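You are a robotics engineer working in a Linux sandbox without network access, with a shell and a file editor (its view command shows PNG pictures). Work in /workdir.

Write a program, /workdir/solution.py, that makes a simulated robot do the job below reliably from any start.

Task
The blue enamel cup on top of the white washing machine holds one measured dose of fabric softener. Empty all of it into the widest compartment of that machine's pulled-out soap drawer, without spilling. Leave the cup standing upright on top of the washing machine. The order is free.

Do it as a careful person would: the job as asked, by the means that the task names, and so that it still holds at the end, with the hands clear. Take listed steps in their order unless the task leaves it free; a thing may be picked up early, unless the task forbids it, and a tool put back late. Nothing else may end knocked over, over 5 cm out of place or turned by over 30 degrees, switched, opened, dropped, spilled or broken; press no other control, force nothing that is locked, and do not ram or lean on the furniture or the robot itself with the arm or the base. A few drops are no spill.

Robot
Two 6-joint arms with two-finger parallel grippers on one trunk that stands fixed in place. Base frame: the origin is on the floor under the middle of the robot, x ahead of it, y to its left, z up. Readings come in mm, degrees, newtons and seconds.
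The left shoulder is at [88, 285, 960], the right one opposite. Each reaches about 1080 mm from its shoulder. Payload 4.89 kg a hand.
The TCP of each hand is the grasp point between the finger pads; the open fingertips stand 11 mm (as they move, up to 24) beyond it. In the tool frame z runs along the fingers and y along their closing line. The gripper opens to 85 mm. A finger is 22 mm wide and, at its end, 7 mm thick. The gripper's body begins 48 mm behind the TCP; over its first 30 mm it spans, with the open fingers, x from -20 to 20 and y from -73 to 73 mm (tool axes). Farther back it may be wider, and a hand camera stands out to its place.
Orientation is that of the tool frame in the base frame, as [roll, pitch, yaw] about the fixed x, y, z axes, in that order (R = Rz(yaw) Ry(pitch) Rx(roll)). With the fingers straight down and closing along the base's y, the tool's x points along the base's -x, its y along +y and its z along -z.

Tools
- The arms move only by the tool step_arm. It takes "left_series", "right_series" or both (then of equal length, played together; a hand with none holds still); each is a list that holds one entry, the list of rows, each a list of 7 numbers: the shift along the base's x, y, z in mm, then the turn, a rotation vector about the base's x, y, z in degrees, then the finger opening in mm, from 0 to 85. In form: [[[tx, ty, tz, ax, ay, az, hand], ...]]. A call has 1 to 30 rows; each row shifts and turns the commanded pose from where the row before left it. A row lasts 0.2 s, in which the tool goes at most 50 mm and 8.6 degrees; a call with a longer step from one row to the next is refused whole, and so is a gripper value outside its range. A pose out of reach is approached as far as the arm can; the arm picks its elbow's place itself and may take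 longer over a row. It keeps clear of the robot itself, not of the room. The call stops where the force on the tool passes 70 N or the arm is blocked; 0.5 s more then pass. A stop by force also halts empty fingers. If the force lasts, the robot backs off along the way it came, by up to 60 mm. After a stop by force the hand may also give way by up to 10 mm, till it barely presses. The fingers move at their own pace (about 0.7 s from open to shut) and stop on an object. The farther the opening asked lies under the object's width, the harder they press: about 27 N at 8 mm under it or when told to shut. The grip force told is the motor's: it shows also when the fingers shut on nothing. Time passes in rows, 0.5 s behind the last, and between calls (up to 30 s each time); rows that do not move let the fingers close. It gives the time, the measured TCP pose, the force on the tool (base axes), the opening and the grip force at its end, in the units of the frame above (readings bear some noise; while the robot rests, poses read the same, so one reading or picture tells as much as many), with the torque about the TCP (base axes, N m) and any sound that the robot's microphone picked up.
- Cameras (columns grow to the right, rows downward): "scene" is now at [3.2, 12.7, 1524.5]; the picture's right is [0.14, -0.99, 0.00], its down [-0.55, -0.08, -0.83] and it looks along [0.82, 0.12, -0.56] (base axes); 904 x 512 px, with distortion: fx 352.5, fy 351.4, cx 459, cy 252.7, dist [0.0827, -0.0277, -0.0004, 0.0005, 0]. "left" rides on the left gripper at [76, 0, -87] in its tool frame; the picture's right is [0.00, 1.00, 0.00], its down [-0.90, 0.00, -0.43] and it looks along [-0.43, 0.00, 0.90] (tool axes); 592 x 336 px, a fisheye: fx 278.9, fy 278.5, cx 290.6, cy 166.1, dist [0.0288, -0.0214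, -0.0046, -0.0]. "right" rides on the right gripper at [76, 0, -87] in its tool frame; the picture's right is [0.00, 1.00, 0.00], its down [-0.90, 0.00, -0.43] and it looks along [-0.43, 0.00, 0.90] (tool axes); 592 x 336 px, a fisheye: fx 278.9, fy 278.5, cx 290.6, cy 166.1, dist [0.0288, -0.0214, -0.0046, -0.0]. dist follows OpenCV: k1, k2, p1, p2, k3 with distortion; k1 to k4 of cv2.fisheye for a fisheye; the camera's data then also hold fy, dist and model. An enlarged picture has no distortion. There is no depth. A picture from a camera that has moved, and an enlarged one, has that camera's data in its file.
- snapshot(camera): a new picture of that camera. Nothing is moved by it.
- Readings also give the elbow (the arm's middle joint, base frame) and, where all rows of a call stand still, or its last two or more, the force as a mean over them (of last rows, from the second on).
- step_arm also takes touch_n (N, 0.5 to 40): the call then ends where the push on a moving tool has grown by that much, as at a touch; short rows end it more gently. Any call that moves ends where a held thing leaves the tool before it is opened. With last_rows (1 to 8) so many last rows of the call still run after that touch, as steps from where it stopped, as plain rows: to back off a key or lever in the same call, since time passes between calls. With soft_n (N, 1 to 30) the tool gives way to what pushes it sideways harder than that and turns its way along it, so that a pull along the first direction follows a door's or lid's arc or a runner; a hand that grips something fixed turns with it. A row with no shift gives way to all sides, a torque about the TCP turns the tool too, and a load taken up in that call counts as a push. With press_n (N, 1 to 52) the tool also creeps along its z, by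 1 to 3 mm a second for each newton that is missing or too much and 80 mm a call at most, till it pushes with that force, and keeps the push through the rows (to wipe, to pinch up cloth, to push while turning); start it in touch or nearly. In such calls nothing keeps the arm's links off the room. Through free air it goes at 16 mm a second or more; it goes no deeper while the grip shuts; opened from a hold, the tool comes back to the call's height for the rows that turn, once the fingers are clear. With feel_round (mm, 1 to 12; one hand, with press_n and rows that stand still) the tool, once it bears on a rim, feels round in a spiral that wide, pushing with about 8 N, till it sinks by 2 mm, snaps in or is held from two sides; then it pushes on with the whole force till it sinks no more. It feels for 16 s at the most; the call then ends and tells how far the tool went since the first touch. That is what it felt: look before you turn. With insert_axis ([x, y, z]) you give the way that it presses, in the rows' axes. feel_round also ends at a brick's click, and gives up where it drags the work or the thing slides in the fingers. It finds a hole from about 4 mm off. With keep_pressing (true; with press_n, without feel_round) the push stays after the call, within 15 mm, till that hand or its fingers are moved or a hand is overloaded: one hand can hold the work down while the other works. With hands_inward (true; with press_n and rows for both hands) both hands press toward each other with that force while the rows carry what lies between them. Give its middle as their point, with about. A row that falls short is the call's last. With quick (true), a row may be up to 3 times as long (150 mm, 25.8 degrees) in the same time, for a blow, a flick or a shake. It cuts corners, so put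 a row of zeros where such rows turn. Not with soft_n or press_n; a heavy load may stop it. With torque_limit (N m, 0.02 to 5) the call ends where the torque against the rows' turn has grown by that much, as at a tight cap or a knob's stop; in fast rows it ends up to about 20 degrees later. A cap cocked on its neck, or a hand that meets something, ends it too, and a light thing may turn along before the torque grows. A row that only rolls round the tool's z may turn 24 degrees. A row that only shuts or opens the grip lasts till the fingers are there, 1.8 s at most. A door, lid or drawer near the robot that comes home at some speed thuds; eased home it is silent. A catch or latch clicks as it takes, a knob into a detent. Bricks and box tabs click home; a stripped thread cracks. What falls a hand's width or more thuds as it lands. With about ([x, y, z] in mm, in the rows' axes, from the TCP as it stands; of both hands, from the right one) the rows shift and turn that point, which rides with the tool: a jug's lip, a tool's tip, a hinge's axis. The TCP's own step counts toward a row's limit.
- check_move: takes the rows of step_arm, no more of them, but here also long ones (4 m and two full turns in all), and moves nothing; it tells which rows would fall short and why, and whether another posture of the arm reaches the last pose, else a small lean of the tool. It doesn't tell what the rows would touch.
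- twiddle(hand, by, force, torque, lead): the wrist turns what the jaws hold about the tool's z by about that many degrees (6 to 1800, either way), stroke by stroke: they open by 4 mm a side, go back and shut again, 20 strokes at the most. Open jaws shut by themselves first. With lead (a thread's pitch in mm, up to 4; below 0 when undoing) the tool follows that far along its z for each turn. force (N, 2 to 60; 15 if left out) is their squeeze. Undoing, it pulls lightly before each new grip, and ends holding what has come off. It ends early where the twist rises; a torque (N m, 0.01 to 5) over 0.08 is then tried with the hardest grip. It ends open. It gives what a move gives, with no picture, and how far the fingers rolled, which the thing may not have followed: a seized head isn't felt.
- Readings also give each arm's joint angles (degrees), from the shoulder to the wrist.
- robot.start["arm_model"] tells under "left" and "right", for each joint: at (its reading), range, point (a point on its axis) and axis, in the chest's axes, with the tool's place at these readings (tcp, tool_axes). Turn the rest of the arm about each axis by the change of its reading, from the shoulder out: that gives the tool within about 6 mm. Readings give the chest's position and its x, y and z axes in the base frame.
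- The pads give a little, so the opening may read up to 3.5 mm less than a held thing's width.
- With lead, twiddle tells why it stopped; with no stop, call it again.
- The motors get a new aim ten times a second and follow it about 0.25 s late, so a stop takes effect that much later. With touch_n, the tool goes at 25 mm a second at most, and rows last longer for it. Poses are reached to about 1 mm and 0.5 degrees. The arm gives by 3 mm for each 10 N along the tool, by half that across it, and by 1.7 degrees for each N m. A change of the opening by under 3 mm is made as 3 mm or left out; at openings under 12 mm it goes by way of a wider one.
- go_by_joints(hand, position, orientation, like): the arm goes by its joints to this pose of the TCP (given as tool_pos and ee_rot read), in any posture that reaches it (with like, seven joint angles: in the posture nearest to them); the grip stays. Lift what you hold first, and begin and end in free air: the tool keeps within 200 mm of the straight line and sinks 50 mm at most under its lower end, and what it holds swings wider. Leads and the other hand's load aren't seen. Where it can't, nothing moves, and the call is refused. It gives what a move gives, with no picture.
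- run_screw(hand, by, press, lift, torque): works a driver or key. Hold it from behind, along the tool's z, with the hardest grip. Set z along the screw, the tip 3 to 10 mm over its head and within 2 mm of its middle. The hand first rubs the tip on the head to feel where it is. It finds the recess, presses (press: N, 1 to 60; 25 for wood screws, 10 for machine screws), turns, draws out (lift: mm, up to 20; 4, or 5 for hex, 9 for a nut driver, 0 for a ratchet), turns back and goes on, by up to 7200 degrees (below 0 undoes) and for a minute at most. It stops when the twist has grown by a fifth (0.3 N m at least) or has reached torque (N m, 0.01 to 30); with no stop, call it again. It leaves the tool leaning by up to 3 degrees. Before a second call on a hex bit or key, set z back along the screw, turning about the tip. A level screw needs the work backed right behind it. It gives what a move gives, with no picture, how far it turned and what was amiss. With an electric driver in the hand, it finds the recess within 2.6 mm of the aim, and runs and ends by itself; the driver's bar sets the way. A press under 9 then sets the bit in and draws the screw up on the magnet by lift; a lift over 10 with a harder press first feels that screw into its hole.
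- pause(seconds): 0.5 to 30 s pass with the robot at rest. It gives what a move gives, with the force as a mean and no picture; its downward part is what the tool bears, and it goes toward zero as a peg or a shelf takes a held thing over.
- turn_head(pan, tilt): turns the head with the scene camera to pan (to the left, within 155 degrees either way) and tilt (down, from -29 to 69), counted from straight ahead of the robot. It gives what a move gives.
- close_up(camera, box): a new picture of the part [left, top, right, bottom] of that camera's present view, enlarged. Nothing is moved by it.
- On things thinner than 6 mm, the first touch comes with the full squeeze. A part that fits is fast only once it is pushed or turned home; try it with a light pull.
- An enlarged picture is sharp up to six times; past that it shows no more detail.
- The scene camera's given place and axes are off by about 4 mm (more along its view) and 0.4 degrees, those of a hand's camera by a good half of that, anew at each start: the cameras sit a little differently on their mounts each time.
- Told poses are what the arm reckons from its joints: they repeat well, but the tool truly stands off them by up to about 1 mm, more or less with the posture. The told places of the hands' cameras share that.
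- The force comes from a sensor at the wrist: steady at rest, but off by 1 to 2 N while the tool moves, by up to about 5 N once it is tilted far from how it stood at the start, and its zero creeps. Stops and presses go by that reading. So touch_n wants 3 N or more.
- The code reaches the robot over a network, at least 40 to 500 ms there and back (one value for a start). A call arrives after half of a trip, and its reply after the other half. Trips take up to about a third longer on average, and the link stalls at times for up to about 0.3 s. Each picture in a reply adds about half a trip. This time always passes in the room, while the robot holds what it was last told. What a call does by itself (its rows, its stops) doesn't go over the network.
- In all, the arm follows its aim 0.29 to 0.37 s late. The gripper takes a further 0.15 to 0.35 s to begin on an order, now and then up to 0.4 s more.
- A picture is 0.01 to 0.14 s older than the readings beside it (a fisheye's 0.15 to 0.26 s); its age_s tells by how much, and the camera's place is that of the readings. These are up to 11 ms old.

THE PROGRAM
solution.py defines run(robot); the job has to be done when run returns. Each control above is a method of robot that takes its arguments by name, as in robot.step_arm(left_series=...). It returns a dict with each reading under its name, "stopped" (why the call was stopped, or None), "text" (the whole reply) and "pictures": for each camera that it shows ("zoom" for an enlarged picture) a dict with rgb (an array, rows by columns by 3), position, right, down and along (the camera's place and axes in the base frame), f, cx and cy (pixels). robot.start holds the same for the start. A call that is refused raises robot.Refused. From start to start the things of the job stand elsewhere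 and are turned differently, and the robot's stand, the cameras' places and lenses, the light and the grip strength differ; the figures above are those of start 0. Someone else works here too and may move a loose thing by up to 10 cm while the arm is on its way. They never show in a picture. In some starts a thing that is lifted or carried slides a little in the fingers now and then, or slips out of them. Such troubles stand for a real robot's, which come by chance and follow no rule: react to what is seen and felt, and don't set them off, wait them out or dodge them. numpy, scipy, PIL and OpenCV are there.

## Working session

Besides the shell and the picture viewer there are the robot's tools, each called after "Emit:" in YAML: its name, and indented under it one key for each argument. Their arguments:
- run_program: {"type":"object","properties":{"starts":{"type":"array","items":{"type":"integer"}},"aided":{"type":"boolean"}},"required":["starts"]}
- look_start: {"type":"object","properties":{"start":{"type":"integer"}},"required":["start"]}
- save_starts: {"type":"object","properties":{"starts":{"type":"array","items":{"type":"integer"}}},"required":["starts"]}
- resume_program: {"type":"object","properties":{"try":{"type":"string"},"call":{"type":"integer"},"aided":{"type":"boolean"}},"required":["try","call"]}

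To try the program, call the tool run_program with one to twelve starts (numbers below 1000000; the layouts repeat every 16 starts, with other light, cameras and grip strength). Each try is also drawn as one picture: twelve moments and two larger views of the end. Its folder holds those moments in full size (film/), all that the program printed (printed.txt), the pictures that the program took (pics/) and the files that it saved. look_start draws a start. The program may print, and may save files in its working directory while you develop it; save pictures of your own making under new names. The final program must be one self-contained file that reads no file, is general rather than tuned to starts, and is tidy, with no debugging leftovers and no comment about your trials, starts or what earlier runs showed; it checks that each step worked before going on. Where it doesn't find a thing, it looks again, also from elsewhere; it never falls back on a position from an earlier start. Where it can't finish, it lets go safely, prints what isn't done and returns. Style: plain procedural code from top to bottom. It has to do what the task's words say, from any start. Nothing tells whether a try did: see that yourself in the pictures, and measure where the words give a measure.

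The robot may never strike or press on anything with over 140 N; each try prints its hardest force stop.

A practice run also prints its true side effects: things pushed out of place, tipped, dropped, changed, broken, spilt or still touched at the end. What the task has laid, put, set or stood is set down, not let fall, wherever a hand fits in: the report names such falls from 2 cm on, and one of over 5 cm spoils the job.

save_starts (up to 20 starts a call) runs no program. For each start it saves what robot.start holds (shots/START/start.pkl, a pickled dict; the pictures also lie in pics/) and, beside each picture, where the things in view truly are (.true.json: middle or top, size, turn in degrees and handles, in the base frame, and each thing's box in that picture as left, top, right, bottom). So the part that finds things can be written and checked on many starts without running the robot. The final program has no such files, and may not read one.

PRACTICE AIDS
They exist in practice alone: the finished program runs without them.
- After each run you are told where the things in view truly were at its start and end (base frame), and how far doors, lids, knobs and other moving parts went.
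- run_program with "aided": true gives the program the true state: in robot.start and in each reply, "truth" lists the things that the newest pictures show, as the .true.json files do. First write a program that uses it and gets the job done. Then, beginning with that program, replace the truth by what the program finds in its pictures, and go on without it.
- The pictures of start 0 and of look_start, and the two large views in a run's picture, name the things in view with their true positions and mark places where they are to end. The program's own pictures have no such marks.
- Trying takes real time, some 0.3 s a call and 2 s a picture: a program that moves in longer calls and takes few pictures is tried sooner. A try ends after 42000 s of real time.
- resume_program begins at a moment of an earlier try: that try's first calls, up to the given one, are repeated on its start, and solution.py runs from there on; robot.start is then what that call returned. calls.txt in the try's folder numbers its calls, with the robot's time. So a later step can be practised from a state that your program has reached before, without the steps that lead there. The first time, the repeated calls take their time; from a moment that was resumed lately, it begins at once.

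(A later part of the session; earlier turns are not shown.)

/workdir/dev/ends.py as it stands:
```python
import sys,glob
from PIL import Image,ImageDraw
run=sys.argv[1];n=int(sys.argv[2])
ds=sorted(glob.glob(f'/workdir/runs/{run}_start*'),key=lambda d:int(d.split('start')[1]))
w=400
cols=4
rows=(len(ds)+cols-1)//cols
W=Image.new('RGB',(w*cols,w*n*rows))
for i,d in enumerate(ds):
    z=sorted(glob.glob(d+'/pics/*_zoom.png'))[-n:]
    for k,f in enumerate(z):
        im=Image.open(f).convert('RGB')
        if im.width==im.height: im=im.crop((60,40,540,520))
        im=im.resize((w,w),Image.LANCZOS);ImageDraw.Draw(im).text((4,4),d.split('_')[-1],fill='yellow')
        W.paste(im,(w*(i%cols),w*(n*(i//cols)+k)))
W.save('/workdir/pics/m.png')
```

```bash
cd /workdir; cmp solution.py dev/final.py && echo same; python dev/ends.py 018 1; cp pics/m.png pics/ends018.png; cd dev; python - <<'E'
import glob
from PIL import Image,ImageDraw
rows=[]
for s in (202,206,207,211):
    fs=[f for f in sorted(glob.glob(f'../runs/018_start{s}/pics/*.png')) if ('left' in f or 'right' in f) and '/000' not in f][3:]
    print(s,len(fs));rows+=[(s,f) for f in fs]+[None]*(-len(fs)%10)
w,h=190,130
W=Image.new('RGB',(10*w,h*(len(rows)//10)))
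for i,r in enumerate(rows):
    if r:
        im=Image.open(r[1]).convert('RGB').crop((50,0,542,336)).resize((w,h),Image.LANCZOS);ImageDraw.Draw(im).text((2,2),f'{r[0]} {r[1].split("/")[-1][:5]}',fill='yellow');W.paste(im,(w*(i%10),h*(i//10)))
W.save('../pics/m112.png');print(W.size)
E
```

```text
same
202 18
206 12
207 24
211 19
(1900, 1170)
```

View /workdir/pics/ends018.png

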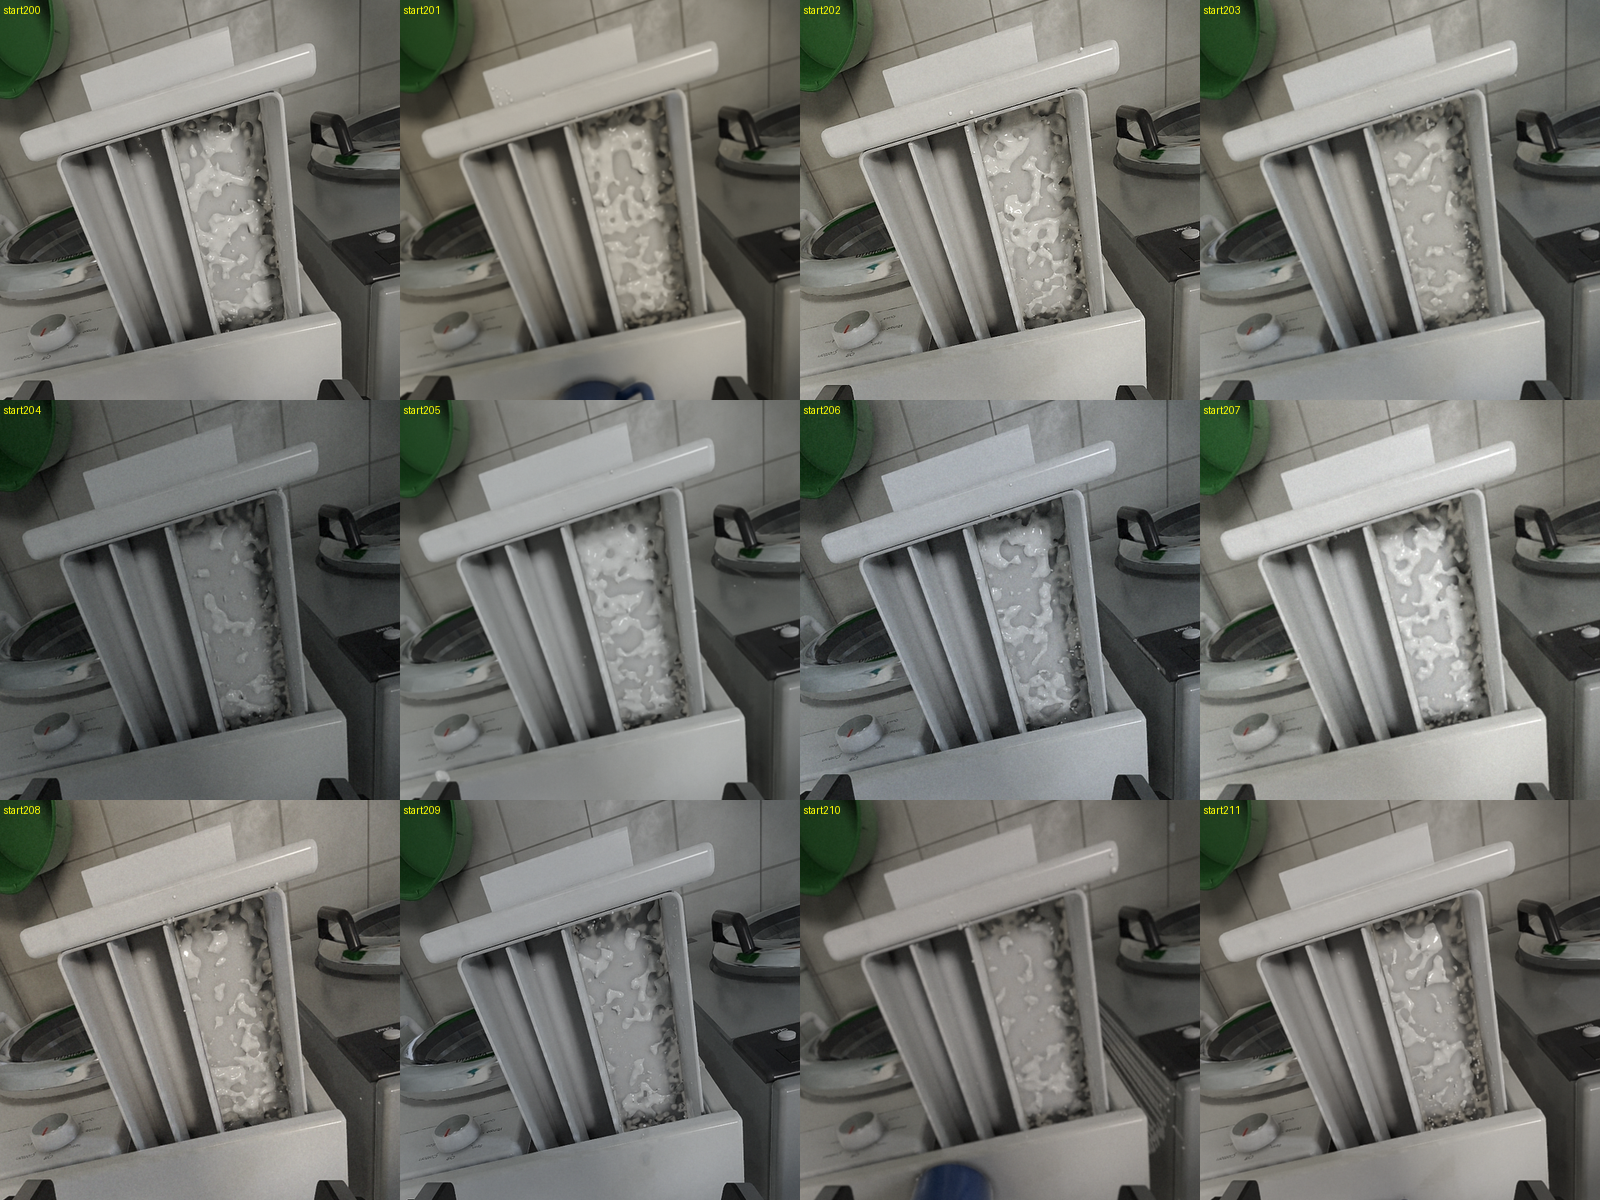

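View /workdir/pics/m112.png

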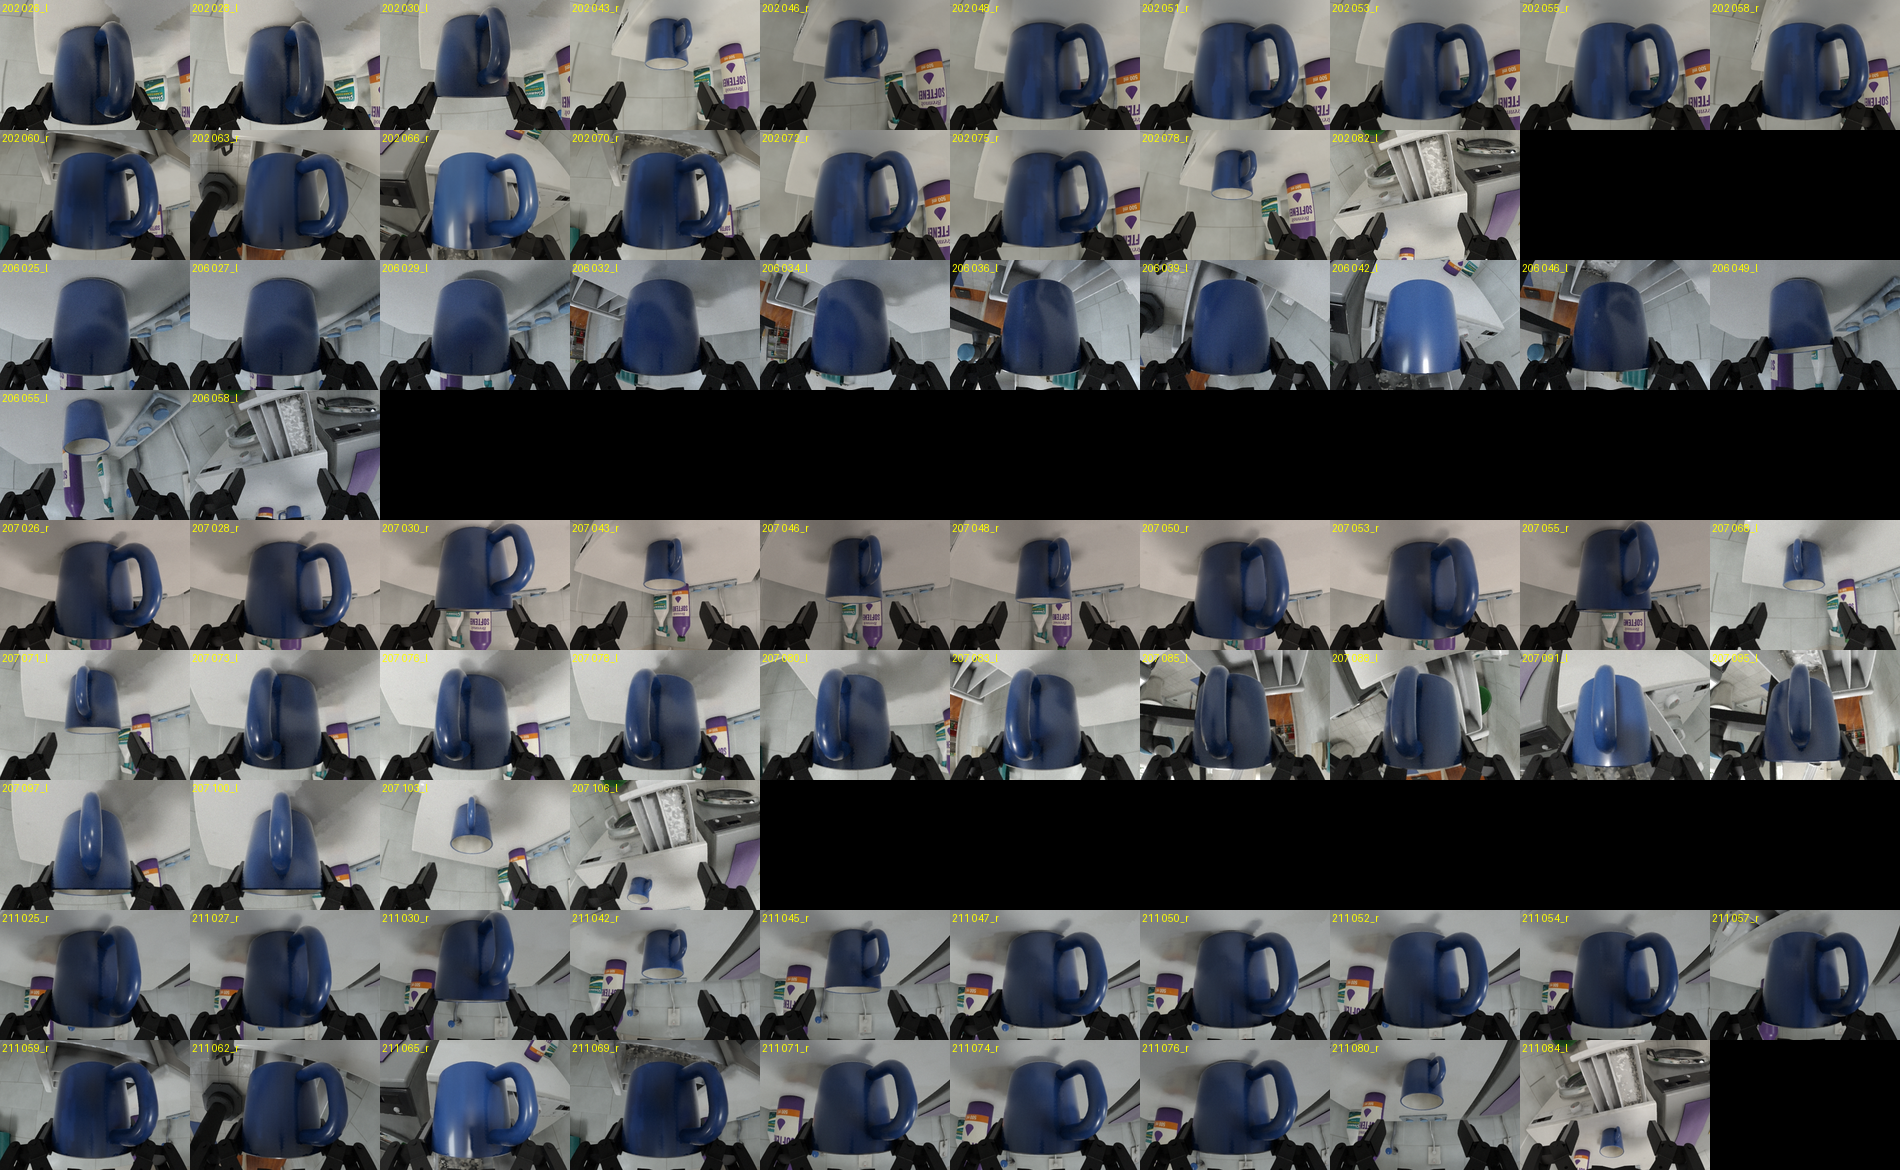

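```bash
cd /workdir; python - <<'E'
import glob
from PIL import Image
z=sorted(glob.glob('runs/018_start210/pics/*_zoom.png'))
l=sorted(glob.glob('runs/018_start210/pics/*_left.png'))
a,b=Image.open(z[1]).convert('RGB'),Image.open(z[-1]).convert('RGB')
c=Image.open(l[-1]).convert('RGB')
W=Image.new('RGB',(a.width+b.width+c.width,a.height));W.paste(a,(0,0));W.paste(b,(a.width,0));W.paste(c,(2*a.width,0));W.save('pics/m.png');print(W.size)
E
```

```text
(1776, 592)
```

View /workdir/pics/m.png

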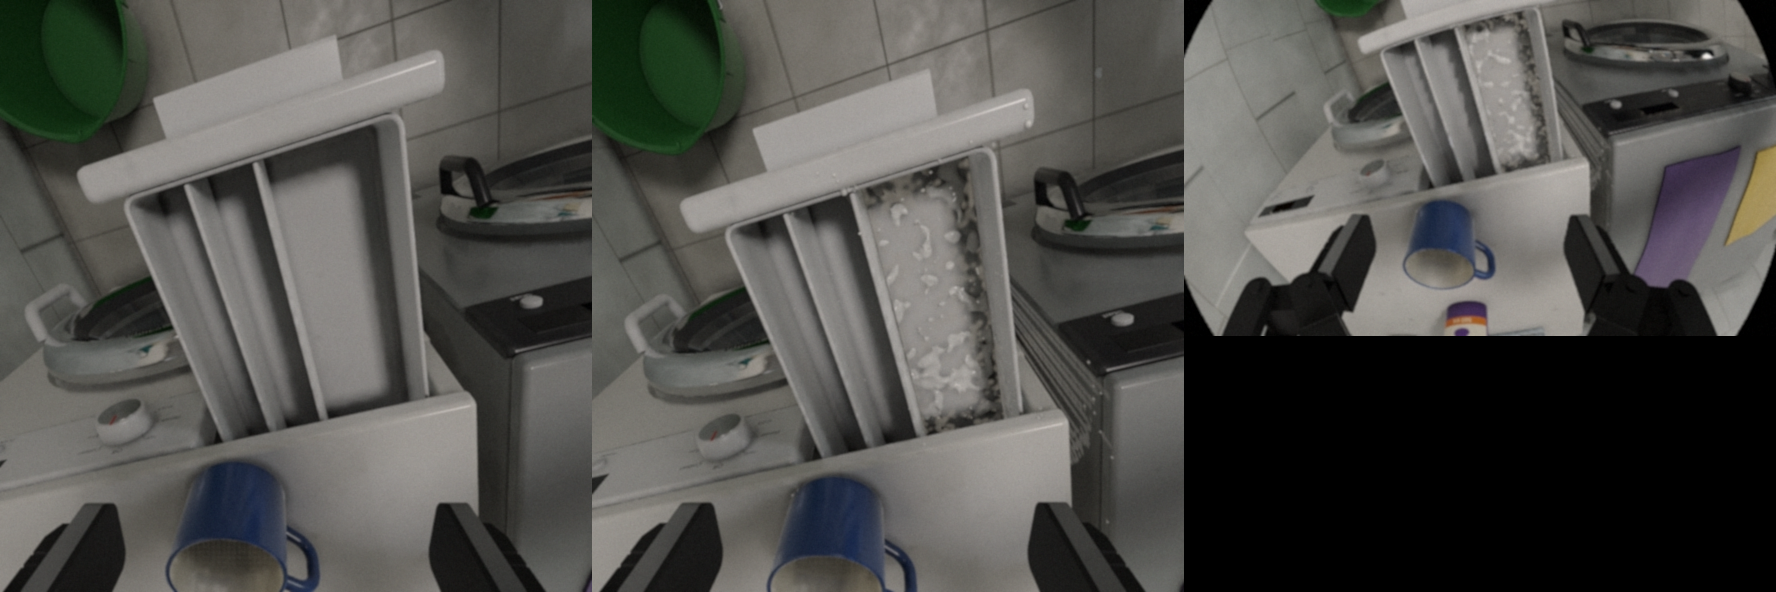

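Emit:
run_program:
  starts: [212,213,214,215,226,242,258,225,234,236]

```text
start 212: the program ran to its end; ended at 87 s after 48 calls; force stops 0; side effects: none; picture: runs/019_start212/film.png
truly, at the start (base frame, mm): enamel cup middle [941.0, 179.0, 890.0], turned 32.0 degrees; washing machine soap drawer middle [772.0, 2.0, 770.0], slid to 200.0 (shut 0.0, open 200.0); washing machine top top [1184.0, 152.0, 850.0], turned -45.0 degrees; tumble dryer program dial middle [516.0, 382.0, 776.0], turned to 0.0 degrees (shut 0.0, open 315.0); tumble dryer power button middle [632.0, 279.0, 760.0], slid to -0.0 (shut 0.0, open 2.0); tumble dryer start button middle [706.0, 204.0, 760.0], slid to -0.0 (shut 0.0, open 2.0); wool scarf middle [836.0, 483.0, 853.0], its own corners [[613.0, 383.0, 853.0], [723.0, 269.0, 853.0], [1053.0, 586.0, 853.0], [943.0, 700.0, 853.0]], 100% lying open
truly, at the end (base frame, mm): enamel cup middle [940.0, 178.0, 890.0], turned 31.0 degrees; washing machine soap drawer middle [772.0, 2.0, 770.0], slid to 200.0 (shut 0.0, open 200.0); washing machine top top [1184.0, 152.0, 850.0], turned -45.0 degrees; face cloth middle [581.0, 623.0, 853.0], its own corners [[399.0, 609.0, 853.0], [588.0, 445.0, 853.0], [755.0, 634.0, 853.0], [567.0, 797.0, 853.0]], 100% lying open; tumble dryer water tank middle [445.0, 571.0, 768.0], slid to 0.0 (shut 0.0, open 200.0)
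truly, parts that move: washing machine soap drawer slides from 0 (shut) to 200 (open) mm: 200 at the start, 200 to 200 on the way, 200 at the end; tumble dryer program dial turns from 0 (shut) to 315 (open) degrees: 0 at the start, 0 to 0 on the way, 0 at the end; tumble dryer power button slides from 0 (shut) to 2 (open) mm: -0 at the start, -0 to -0 on the way, -0 at the end; tumble dryer start button slides from 0 (shut) to 2 (open) mm: -0 at the start, -0 to -0 on the way, -0 at the end; tumble dryer water tank slides from 0 (shut) to 200 (open) mm: 0 at the start, 0 to 0 on the way, 0 at the end; washing machine program dial turns from 0 (shut) to 315 (open) degrees: 0 at the start, 0 to 0 on the way, 0 at the end; washing machine power button slides from 0 (shut) to 2 (open) mm: -0 at the start, -0 to -0 on the way, -0 at the end
Done: the softener is in the widest compartment and the cup stands on the machine.

start 213: the program ran to its end; ended at 90 s after 48 calls; force stops 0; side effects: none; picture: runs/019_start213/film.png
truly, at the start (base frame, mm): enamel cup middle [821.0, 215.0, 890.0], turned -22.0 degrees; washing machine soap drawer middle [666.0, 37.0, 770.0], slid to 200.0 (shut 0.0, open 200.0); washing machine top top [1078.0, 187.0, 850.0], turned -45.0 degrees; tumble dryer program dial middle [411.0, 418.0, 776.0], turned to 0.0 degrees (shut 0.0, open 315.0); face cloth middle [476.0, 658.0, 853.0], its own corners [[293.0, 644.0, 853.0], [482.0, 480.0, 853.0], [649.0, 669.0, 853.0], [461.0, 833.0, 853.0]], 100% lying open; tumble dryer power button middle [526.0, 314.0, 760.0], slid to -0.0 (shut 0.0, open 2.0); wool scarf middle [730.0, 518.0, 853.0], its own corners [[507.0, 418.0, 853.0], [617.0, 304.0, 853.0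], [947.0, 620.0, 853.0], [837.0, 735.0, 853.0]], 100% lying open
truly, at the end (base frame, mm): enamel cup middle [819.0, 215.0, 890.0], turned -22.0 degrees; washing machine soap drawer middle [666.0, 37.0, 770.0], slid to 200.0 (shut 0.0, open 200.0); washing machine top top [1078.0, 187.0, 850.0], turned -45.0 degrees; hand towel middle [635.0, -667.0, 1094.0], its own corners [[728.0, -560.0, 977.0], [530.0, -747.0, 981.0], [545.0, -768.0, 978.0], [743.0, -582.0, 982.0]], 15% lying open; face cloth middle [476.0, 658.0, 853.0], its own corners [[293.0, 644.0, 853.0], [482.0, 480.0, 853.0], [649.0, 669.0, 853.0], [461.0, 833.0, 853.0]], 100% lying open; tumble dryer program dial middle [411.0, 418.0, 776.0], turned to 0.0 degrees (shut 0.0, open 315.0)
truly, parts that move: washing machine soap drawer slides from 0 (shut) to 200 (open) mm: 200 at the start, 200 to 200 on the way, 200 at the end; tumble dryer program dial turns from 0 (shut) to 315 (open) degrees: 0 at the start, 0 to 0 on the way, 0 at the end; tumble dryer power button slides from 0 (shut) to 2 (open) mm: -0 at the start, -0 to -0 on the way, -0 at the end; washing machine program dial turns from 0 (shut) to 315 (open) degrees: 0 at the start, 0 to 0 on the way, 0 at the end; tumble dryer start button slides from 0 (shut) to 2 (open) mm: -0 at the start, -0 to -0 on the way, -0 at the end; washing machine power button slides from 0 (shut) to 2 (open) mm: -0 at the start, -0 to -0 on the way, -0 at the end
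Done: the softener is in the widest compartment and the cup stands on the machine.

start 214: the program ran to its end; ended at 94 s after 48 calls; force stops 0; side effects: none; picture: runs/019_start214/film.png
truly, at the start (base frame, mm): enamel cup middle [995.0, 174.0, 890.0], turned -56.0 degrees; washing machine soap drawer middle [701.0, 2.0, 770.0], slid to 200.0 (shut 0.0, open 200.0); washing machine top top [1114.0, 152.0, 850.0], turned -45.0 degrees; tumble dryer program dial middle [446.0, 382.0, 776.0], turned to 0.0 degrees (shut 0.0, open 315.0); tumble dryer power button middle [561.0, 278.0, 760.0], slid to -0.0 (shut 0.0, open 2.0); face cloth middle [511.0, 622.0, 853.0], its own corners [[329.0, 608.0, 853.0], [517.0, 445.0, 853.0], [685.0, 634.0, 853.0], [496.0, 797.0, 853.0]], 100% lying open
truly, at the end (base frame, mm): enamel cup middle [994.0, 174.0, 890.0], turned -56.0 degrees; washing machine soap drawer middle [701.0, 2.0, 770.0], slid to 200.0 (shut 0.0, open 200.0); washing machine top top [1114.0, 152.0, 850.0], turned -45.0 degrees; face cloth middle [511.0, 622.0, 853.0], its own corners [[329.0, 608.0, 853.0], [517.0, 445.0, 853.0], [685.0, 634.0, 853.0], [496.0, 797.0, 853.0]], 100% lying open; tumble dryer program dial middle [446.0, 382.0, 776.0], turned to 0.0 degrees (shut 0.0, open 315.0); tumble dryer water tank middle [375.0, 570.0, 768.0], slid to 0.0 (shut 0.0, open 200.0); hand towel middle [670.0, -702.0, 1094.0], its own corners [[763.0, -595.0, 977.0], [565.0, -782.0, 981.0], [580.0, -803.0, 978.0], [778.0, -617.0, 982.0]], 15% lying open
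truly, parts that move: washing machine soap drawer slides from 0 (shut) to 200 (open) mm: 200 at the start, 200 to 200 on the way, 200 at the end; tumble dryer program dial turns from 0 (shut) to 315 (open) degrees: 0 at the start, 0 to 0 on the way, 0 at the end; tumble dryer power button slides from 0 (shut) to 2 (open) mm: -0 at the start, -0 to -0 on the way, -0 at the end; tumble dryer water tank slides from 0 (shut) to 200 (open) mm: 0 at the start, 0 to 0 on the way, 0 at the end; washing machine program dial turns from 0 (shut) to 315 (open) degrees: 0 at the start, 0 to 0 on the way, 0 at the end; tumble dryer start button slides from 0 (shut) to 2 (open) mm: -0 at the start, -0 to -0 on the way, -0 at the end; washing machine power button slides from 0 (shut) to 2 (open) mm: -0 at the start, -0 to -0 on the way, -0 at the end; washer isolator switch turns from -8 (shut) to 8 (open) degrees: 8 at the start, 8 to 8 on the way, 8 at the end
Done: the softener is in the widest compartment and the cup stands on the machine.

start 215: the program ran to its end; ended at 96 s after 49 calls; force stops 0; side effects: none; picture: runs/019_start215/film.png
truly, at the start (base frame, mm): enamel cup middle [1013.0, 280.0, 890.0], turned 101.0 degrees; washing machine soap drawer middle [772.0, 2.0, 770.0], slid to 200.0 (shut 0.0, open 200.0); washing machine top top [1184.0, 152.0, 850.0], turned -45.0 degrees; tumble dryer program dial middle [517.0, 382.0, 776.0], turned to 0.0 degrees (shut 0.0, open 315.0); tumble dryer power button middle [632.0, 278.0, 760.0], slid to -0.0 (shut 0.0, open 2.0); face cloth middle [582.0, 622.0, 853.0], its own corners [[400.0, 608.0, 853.0], [588.0, 445.0, 853.0], [755.0, 634.0, 853.0], [567.0, 797.0, 853.0]], 100%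 lying open; wool scarf middle [836.0, 483.0, 853.0], its own corners [[613.0, 382.0, 853.0], [723.0, 268.0, 853.0], [1053.0, 585.0, 853.0], [943.0, 699.0, 853.0]], 100% lying open; tumble dryer start button middle [706.0, 204.0, 760.0], slid to -0.0 (shut 0.0, open 2.0); tumble dryer water tank middle [445.0, 570.0, 768.0], slid to 0.0 (shut 0.0, open 200.0)
truly, at the end (base frame, mm): enamel cup middle [1017.0, 276.0, 890.0], turned 95.0 degrees; washing machine soap drawer middle [772.0, 2.0, 770.0], slid to 200.0 (shut 0.0, open 200.0); washing machine top top [1184.0, 152.0, 850.0], turned -45.0 degrees; face cloth middle [582.0, 622.0, 853.0], its own corners [[400.0, 608.0, 853.0], [588.0, 445.0, 853.0], [755.0, 634.0, 853.0], [567.0, 797.0, 853.0]], 100% lying open; tumble dryer water tank middle [445.0, 570.0, 768.0], slid to 0.0 (shut 0.0, open 200.0); tumble dryer program dial middle [517.0, 382.0, 776.0], turned to 0.0 degrees (shut 0.0, open 315.0)
truly, parts that move: washing machine soap drawer slides from 0 (shut) to 200 (open) mm: 200 at the start, 200 to 200 on the way, 200 at the end; tumble dryer program dial turns from 0 (shut) to 315 (open) degrees: 0 at the start, 0 to 0 on the way, 0 at the end; tumble dryer power button slides from 0 (shut) to 2 (open) mm: -0 at the start, -0 to -0 on the way, -0 at the end; tumble dryer start button slides from 0 (shut) to 2 (open) mm: -0 at the start, -0 to -0 on the way, -0 at the end; tumble dryer water tank slides from 0 (shut) to 200 (open) mm: 0 at the start, 0 to 0 on the way, 0 at the end; washing machine program dial turns from 0 (shut) to 315 (open) degrees: 0 at the start, 0 to 0 on the way, 0 at the end; washer isolator switch turns from -8 (shut) to 8 (open) degrees: 8 at the start, 8 to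 8 on the way, 8 at the end; washing machine tap turns from 0 (shut) to 90 (open) degrees: 0 at the start, 0 to 0 on the way, 0 at the end
Done: the softener is in the widest compartment and the cup stands on the machine.

start 226: the program ran to its end; ended at 85 s after 48 calls; force stops 0; side effects: none; picture: runs/019_start226/film.png
truly, at the start (base frame, mm): enamel cup middle [837.0, 115.0, 890.0], turned 90.0 degrees; washing machine soap drawer middle [666.0, 37.0, 770.0], slid to 200.0 (shut 0.0, open 200.0); washing machine top top [1078.0, 188.0, 850.0], turned -45.0 degrees; wool scarf middle [730.0, 519.0, 853.0], its own corners [[507.0, 418.0, 853.0], [616.0, 304.0, 853.0], [946.0, 621.0, 853.0], [837.0, 735.0, 853.0]], 100% lying open; tumble dryer power button middle [526.0, 314.0, 760.0], slid to -0.0 (shut 0.0, open 2.0); tumble dryer program dial middle [410.0, 418.0, 776.0], turned to 0.0 degrees (shut 0.0, open 315.0); face cloth middle [475.0, 658.0, 853.0], its own corners [[293.0, 644.0, 853.0], [482.0, 480.0, 853.0], [649.0, 669.0, 853.0], [461.0, 833.0, 853.0]], 100% lying open; tumble dryer start button middle [600.0, 240.0, 760.0], slid to -0.0 (shut 0.0, open 2.0); washing machine program dial middle [870.0, -13.0, 776.0], turned to 0.0 degrees (shut 0.0, open 315.0); stain soak bottle middle [843.0, 580.0, 1460.0], turned -46.0 degrees
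truly, at the end (base frame, mm): enamel cup middle [839.0, 116.0, 890.0], turned 84.0 degrees; washing machine soap drawer middle [666.0, 37.0, 770.0], slid to 200.0 (shut 0.0, open 200.0); washing machine top top [1078.0, 188.0, 850.0], turned -45.0 degrees; hand towel middle [635.0, -667.0, 1094.0], its own corners [[728.0, -560.0, 977.0], [530.0, -747.0, 981.0], [545.0, -768.0, 978.0], [743.0, -582.0, 982.0]], 15% lying open; face cloth middle [475.0, 658.0, 853.0], its own corners [[293.0, 644.0, 853.0], [482.0, 480.0, 853.0], [649.0, 669.0, 853.0], [461.0, 833.0, 853.0]], 100% lying open; tumble dryer program dial middle [410.0, 418.0, 776.0], turned to 0.0 degrees (shut 0.0, open 315.0)
truly, parts that move: washing machine soap drawer slides from 0 (shut) to 200 (open) mm: 200 at the start, 200 to 200 on the way, 200 at the end; tumble dryer power button slides from 0 (shut) to 2 (open) mm: -0 at the start, -0 to -0 on the way, -0 at the end; tumble dryer program dial turns from 0 (shut) to 315 (open) degrees: 0 at the start, 0 to 0 on the way, 0 at the end; tumble dryer start button slides from 0 (shut) to 2 (open) mm: -0 at the start, -0 to -0 on the way, -0 at the end; washing machine program dial turns from 0 (shut) to 315 (open) degrees: 0 at the start, 0 to 0 on the way, 0 at the end; washing machine power button slides from 0 (shut) to 2 (open) mm: -0 at the start, -0 to -0 on the way, -0 at the end; spray bottle trigger turns from 0 (shut) to 20 (open) degrees: -0 at the start, -0 to -0 on the way, -0 at the end
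Done: the softener is in the widest compartment and the cup stands on the machine.

start 242: the program ran to its end; ended at 91 s after 48 calls; force stops 0; side effects: none; picture: runs/019_start242/film.png
truly, at the start (base frame, mm): enamel cup middle [837.0, 115.0, 890.0], turned 90.0 degrees; washing machine soap drawer middle [666.0, 37.0, 770.0], slid to 200.0 (shut 0.0, open 200.0); washing machine top top [1078.0, 187.0, 850.0], turned -45.0 degrees; tumble dryer power button middle [526.0, 314.0, 760.0], slid to -0.0 (shut 0.0, open 2.0)
truly, at the end (base frame, mm): enamel cup middle [837.0, 116.0, 890.0], turned 89.0 degrees; washing machine soap drawer middle [666.0, 37.0, 770.0], slid to 200.0 (shut 0.0, open 200.0); washing machine top top [1078.0, 187.0, 850.0], turned -45.0 degrees; hand towel middle [635.0, -667.0, 1094.0], its own corners [[728.0, -560.0, 977.0], [530.0, -747.0, 981.0], [545.0, -768.0, 978.0], [743.0, -582.0, 982.0]], 15% lying open; face cloth middle [476.0, 658.0, 853.0], its own corners [[293.0, 644.0, 853.0], [482.0, 480.0, 853.0], [649.0, 669.0, 853.0], [461.0, 833.0, 853.0]], 100% lying open; tumble dryer program dial middle [411.0, 418.0, 776.0], turned to 0.0 degrees (shut 0.0, open 315.0)
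truly, parts that move: washing machine soap drawer slides from 0 (shut) to 200 (open) mm: 200 at the start, 200 to 200 on the way, 200 at the end; tumble dryer power button slides from 0 (shut) to 2 (open) mm: -0 at the start, -0 to -0 on the way, -0 at the end; tumble dryer program dial turns from 0 (shut) to 315 (open) degrees: 0 at the start, 0 to 0 on the way, 0 at the end; washing machine program dial turns from 0 (shut) to 315 (open) degrees: 0 at the start, 0 to 0 on the way, 0 at the end; tumble dryer start button slides from 0 (shut) to 2 (open) mm: -0 at the start, -0 to -0 on the way, -0 at the end; washing machine power button slides from 0 (shut) to 2 (open) mm: -0 at the start, -0 to -0 on the way, -0 at the end
Done: the softener is in the widest compartment and the cup stands on the machine.

start 258: the program ran to its end; ended at 89 s after 48 calls; force stops 0; side effects: none; picture: runs/019_start258/film.png
truly, at the start (base frame, mm): enamel cup middle [837.0, 115.0, 890.0], turned 90.0 degrees; washing machine soap drawer middle [666.0, 37.0, 770.0], slid to 200.0 (shut 0.0, open 200.0); washing machine top top [1078.0, 188.0, 850.0], turned -45.0 degrees; wool scarf middle [730.0, 519.0, 853.0], its own corners [[507.0, 418.0, 853.0], [616.0, 304.0, 853.0], [946.0, 621.0, 853.0], [837.0, 735.0, 853.0]], 100% lying open; tumble dryer power button middle [526.0, 314.0, 760.0], slid to -0.0 (shut 0.0, open 2.0); tumble dryer start button middle [600.0, 240.0, 760.0], slid to -0.0 (shut 0.0, open 2.0); tumble dryer program dial middle [410.0, 418.0, 776.0], turned to 0.0 degrees (shut 0.0, open 315.0)
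truly, at the end (base frame, mm): enamel cup middle [837.0, 115.0, 890.0], turned 89.0 degrees; washing machine soap drawer middle [666.0, 37.0, 770.0], slid to 200.0 (shut 0.0, open 200.0); washing machine top top [1078.0, 188.0, 850.0], turned -45.0 degrees; face cloth middle [475.0, 658.0, 853.0], its own corners [[293.0, 644.0, 853.0], [482.0, 480.0, 853.0], [649.0, 669.0, 853.0], [461.0, 833.0, 853.0]], 100% lying open; hand towel middle [635.0, -667.0, 1094.0], its own corners [[728.0, -560.0, 977.0], [530.0, -747.0, 981.0], [545.0, -768.0, 978.0], [743.0, -582.0, 982.0]], 15% lying open; tumble dryer program dial middle [410.0, 418.0, 776.0], turned to 0.0 degrees (shut 0.0, open 315.0)
truly, parts that move: washing machine soap drawer slides from 0 (shut) to 200 (open) mm: 200 at the start, 200 to 200 on the way, 200 at the end; tumble dryer power button slides from 0 (shut) to 2 (open) mm: -0 at the start, -0 to -0 on the way, -0 at the end; tumble dryer start button slides from 0 (shut) to 2 (open) mm: -0 at the start, -0 to -0 on the way, -0 at the end; tumble dryer program dial turns from 0 (shut) to 315 (open) degrees: 0 at the start, 0 to 0 on the way, 0 at the end; washing machine program dial turns from 0 (shut) to 315 (open) degrees: 0 at the start, 0 to 0 on the way, 0 at the end; washing machine power button slides from 0 (shut) to 2 (open) mm: -0 at the start, -0 to -0 on the way, -0 at the end
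Done: the softener is in the widest compartment and the cup stands on the machine.

start 225: the program ran to its end; ended at 98 s after 48 calls; force stops 0; side effects: none; picture: runs/019_start225/film.png
truly, at the start (base frame, mm): enamel cup middle [968.0, 217.0, 890.0], turned -166.0 degrees; washing machine soap drawer middle [701.0, 2.0, 770.0], slid to 200.0 (shut 0.0, open 200.0); washing machine top top [1114.0, 152.0, 850.0], turned -45.0 degrees; wool scarf middle [765.0, 483.0, 853.0], its own corners [[542.0, 382.0, 853.0], [652.0, 268.0, 853.0], [982.0, 585.0, 853.0], [872.0, 699.0, 853.0]], 100% lying open; tumble dryer power button middle [561.0, 278.0, 760.0], slid to -0.0 (shut 0.0, open 2.0); tumble dryer program dial middle [446.0, 382.0, 776.0], turned to 0.0 degrees (shut 0.0, open 315.0); tumble dryer start button middle [635.0, 204.0, 760.0], slid to -0.0 (shut 0.0, open 2.0); face cloth middle [511.0, 622.0, 853.0], its own corners [[329.0, 608.0, 853.0], [517.0, 445.0, 853.0], [685.0, 634.0, 853.0], [496.0, 797.0, 853.0]], 100% lying open
truly, at the end (base frame, mm): enamel cup middle [969.0, 215.0, 890.0], turned -165.0 degrees; washing machine soap drawer middle [701.0, 2.0, 770.0], slid to 200.0 (shut 0.0, open 200.0); washing machine top top [1114.0, 152.0, 850.0], turned -45.0 degrees; face cloth middle [511.0, 622.0, 853.0], its own corners [[329.0, 608.0, 853.0], [517.0, 445.0, 853.0], [685.0, 634.0, 853.0], [496.0, 797.0, 853.0]], 100% lying open; tumble dryer program dial middle [446.0, 382.0, 776.0], turned to 0.0 degrees (shut 0.0, open 315.0); tumble dryer water tank middle [375.0, 570.0, 768.0], slid to 0.0 (shut 0.0, open 200.0); hand towel middle [670.0, -702.0, 1094.0], its own corners [[763.0,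 -595.0, 977.0], [565.0, -782.0, 981.0], [580.0, -803.0, 978.0], [778.0, -617.0, 982.0]], 15% lying open
truly, parts that move: washing machine soap drawer slides from 0 (shut) to 200 (open) mm: 200 at the start, 200 to 200 on the way, 200 at the end; tumble dryer power button slides from 0 (shut) to 2 (open) mm: -0 at the start, -0 to -0 on the way, -0 at the end; tumble dryer program dial turns from 0 (shut) to 315 (open) degrees: 0 at the start, 0 to 0 on the way, 0 at the end; tumble dryer start button slides from 0 (shut) to 2 (open) mm: -0 at the start, -0 to -0 on the way, -0 at the end; tumble dryer water tank slides from 0 (shut) to 200 (open) mm: 0 at the start, 0 to 0 on the way, 0 at the end; washing machine program dial turns from 0 (shut) to 315 (open) degrees: 0 at the start, 0 to 0 on the way, 0 at the end; washing machine power button slides from 0 (shut) to 2 (open) mm: -0 at the start, -0 to -0 on the way, -0 at the end; washer isolator switch turns from -8 (shut) to 8 (open) degrees: 8 at the start, 8 to 8 on the way, 8 at the end
Done: the softener is in the widest compartment and the cup stands on the machine.

start 234: the program ran to its end; ended at 91 s after 48 calls; force stops 0; side effects: none; picture: runs/019_start234/film.png
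truly, at the start (base frame, mm): enamel cup middle [988.0, -24.0, 890.0], turned 149.0 degrees; washing machine soap drawer middle [701.0, 2.0, 770.0], slid to 200.0 (shut 0.0, open 200.0); washing machine top top [1114.0, 152.0, 850.0], turned -45.0 degrees; tumble dryer power button middle [561.0, 278.0, 760.0], slid to -0.0 (shut 0.0, open 2.0); tumble dryer start button middle [635.0, 204.0, 760.0], slid to -0.0 (shut 0.0, open 2.0); tumble dryer program dial middle [446.0, 382.0, 776.0], turned to 0.0 degrees (shut 0.0, open 315.0)
truly, at the end (base frame, mm): enamel cup middle [990.0, -25.0, 890.0], turned 149.0 degrees; washing machine soap drawer middle [701.0, 2.0, 770.0], slid to 200.0 (shut 0.0, open 200.0); washing machine top top [1114.0, 152.0, 850.0], turned -45.0 degrees; face cloth middle [511.0, 622.0, 853.0], its own corners [[329.0, 608.0, 853.0], [517.0, 445.0, 853.0], [685.0, 634.0, 853.0], [496.0, 797.0, 853.0]], 100% lying open; tumble dryer program dial middle [446.0, 382.0, 776.0], turned to 0.0 degrees (shut 0.0, open 315.0); tumble dryer water tank middle [375.0, 570.0, 768.0], slid to 0.0 (shut 0.0, open 200.0); hand towel middle [670.0, -702.0, 1094.0], its own corners [[763.0, -595.0, 977.0], [565.0, -782.0, 981.0], [580.0, -803.0, 978.0], [778.0, -617.0, 982.0]], 15% lying open
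truly, parts that move: washing machine soap drawer slides from 0 (shut) to 200 (open) mm: 200 at the start, 200 to 200 on the way, 200 at the end; tumble dryer power button slides from 0 (shut) to 2 (open) mm: -0 at the start, -0 to -0 on the way, -0 at the end; tumble dryer start button slides from 0 (shut) to 2 (open) mm: -0 at the start, -0 to -0 on the way, -0 at the end; tumble dryer program dial turns from 0 (shut) to 315 (open) degrees: 0 at the start, 0 to 0 on the way, 0 at the end; tumble dryer water tank slides from 0 (shut) to 200 (open) mm: 0 at the start, 0 to 0 on the way, 0 at the end; washing machine program dial turns from 0 (shut) to 315 (open) degrees: 0 at the start, 0 to 0 on the way, 0 at the end; washing machine power button slides from 0 (shut) to 2 (open) mm: -0 at the start, -0 to -0 on the way, -0 at the end; washing machine start button slides from 0 (shut) to 2 (open) mm: -0 at the start, -0 to -0 on the way, -0 at the end
Done: the softener is in the widest compartment and the cup stands on the machine.

start 236: the program ran to its end; ended at 102 s after 56 calls; force stops 0; side effects: none; picture: runs/019_start236/film.png
truly, at the start (base frame, mm): enamel cup middle [1024.0, 91.0, 890.0], turned 97.0 degrees; washing machine soap drawer middle [701.0, 2.0, 770.0], slid to 200.0 (shut 0.0, open 200.0); washing machine top top [1114.0, 152.0, 850.0], turned -45.0 degrees; tumble dryer program dial middle [446.0, 382.0, 776.0], turned to 0.0 degrees (shut 0.0, open 315.0); tumble dryer power button middle [561.0, 279.0, 760.0], slid to -0.0 (shut 0.0, open 2.0)
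truly, at the end (base frame, mm): enamel cup middle [1025.0, 92.0, 890.0], turned 98.0 degrees; washing machine soap drawer middle [701.0, 2.0, 770.0], slid to 200.0 (shut 0.0, open 200.0); washing machine top top [1114.0, 152.0, 850.0], turned -45.0 degrees; face cloth middle [511.0, 623.0, 853.0], its own corners [[329.0, 609.0, 853.0], [517.0, 445.0, 853.0], [684.0, 634.0, 853.0], [496.0, 797.0, 853.0]], 100% lying open; tumble dryer program dial middle [446.0, 382.0, 776.0], turned to 0.0 degrees (shut 0.0, open 315.0); tumble dryer water tank middle [374.0, 570.0, 768.0], slid to 0.0 (shut 0.0, open 200.0); hand towel middle [670.0, -702.0, 1094.0], its own corners [[764.0, -595.0, 977.0], [565.0, -782.0, 981.0], [581.0, -803.0, 978.0], [779.0, -617.0, 982.0]], 15% lying open
truly, parts that move: washing machine soap drawer slides from 0 (shut) to 200 (open) mm: 200 at the start, 200 to 200 on the way, 200 at the end; tumble dryer program dial turns from 0 (shut) to 315 (open) degrees: 0 at the start, 0 to 0 on the way, 0 at the end; tumble dryer power button slides from 0 (shut) to 2 (open) mm: -0 at the start, -0 to -0 on the way, -0 at the end; tumble dryer water tank slides from 0 (shut) to 200 (open) mm: 0 at the start, 0 to 0 on the way, 0 at the end; tumble dryer start button slides from 0 (shut) to 2 (open) mm: -0 at the start, -0 to -0 on the way, -0 at the end; washing machine program dial turns from 0 (shut) to 315 (open) degrees: 0 at the start, 0 to 0 on the way, 0 at the end; washing machine power button slides from 0 (shut) to 2 (open) mm: -0 at the start, -0 to -0 on the way, -0 at the end; washing machine tap turns from 0 (shut) to 90 (open) degrees: 0 at the start, 0 to 0 on the way, 0 at the end
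Done: the softener is in the widest compartment and the cup stands on the machine.
```

```bash
cd /workdir; cmp solution.py dev/final.py && echo same; grep -nE "open\(|truth|aided|pickle|imwrite|\.save" solution.py; grep -n "print(" solution.py; python dev/ends.py 019 1; awk '{printf "%s:%s ",$1,$4}' runs/019_start236/calls.txt | cut -c1-700
```

```text
same
829:        print("Done: the softener is in the widest compartment and the cup stands on the machine.")
831:        print(f"Not done: {trouble}. The cup has {'' if state['pours'] else 'not '}been tipped out.")
1:step_arm 2:step_arm 3:turn_head 4:snapshot 5:close_up 6:step_arm 7:snapshot 8:close_up 9:step_arm 10:turn_head 11:snapshot 12:close_up 13:close_up 14:check_move 15:step_arm 16:snapshot 17:step_arm 18:turn_head 19:snapshot 20:close_up 21:close_up 22:check_move 23:step_arm 24:snapshot 25:step_arm 26:snapshot 27:step_arm 28:snapshot 29:step_arm 30:snapshot 31:step_arm 32:snapshot 33:step_arm 34:snapshot 35:step_arm 36:snapshot 37:step_arm 38:snapshot 39:step_arm 40:snapshot 41:step_arm 42:snapshot 43:pause 44:step_arm 45:snapshot 46:step_arm 47:snapshot 48:step_arm 49:snapshot 50:step_arm 51:step_arm 52:snapshot 53:step_arm 54:snapshot 55:close_up 56:step_arm 
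```

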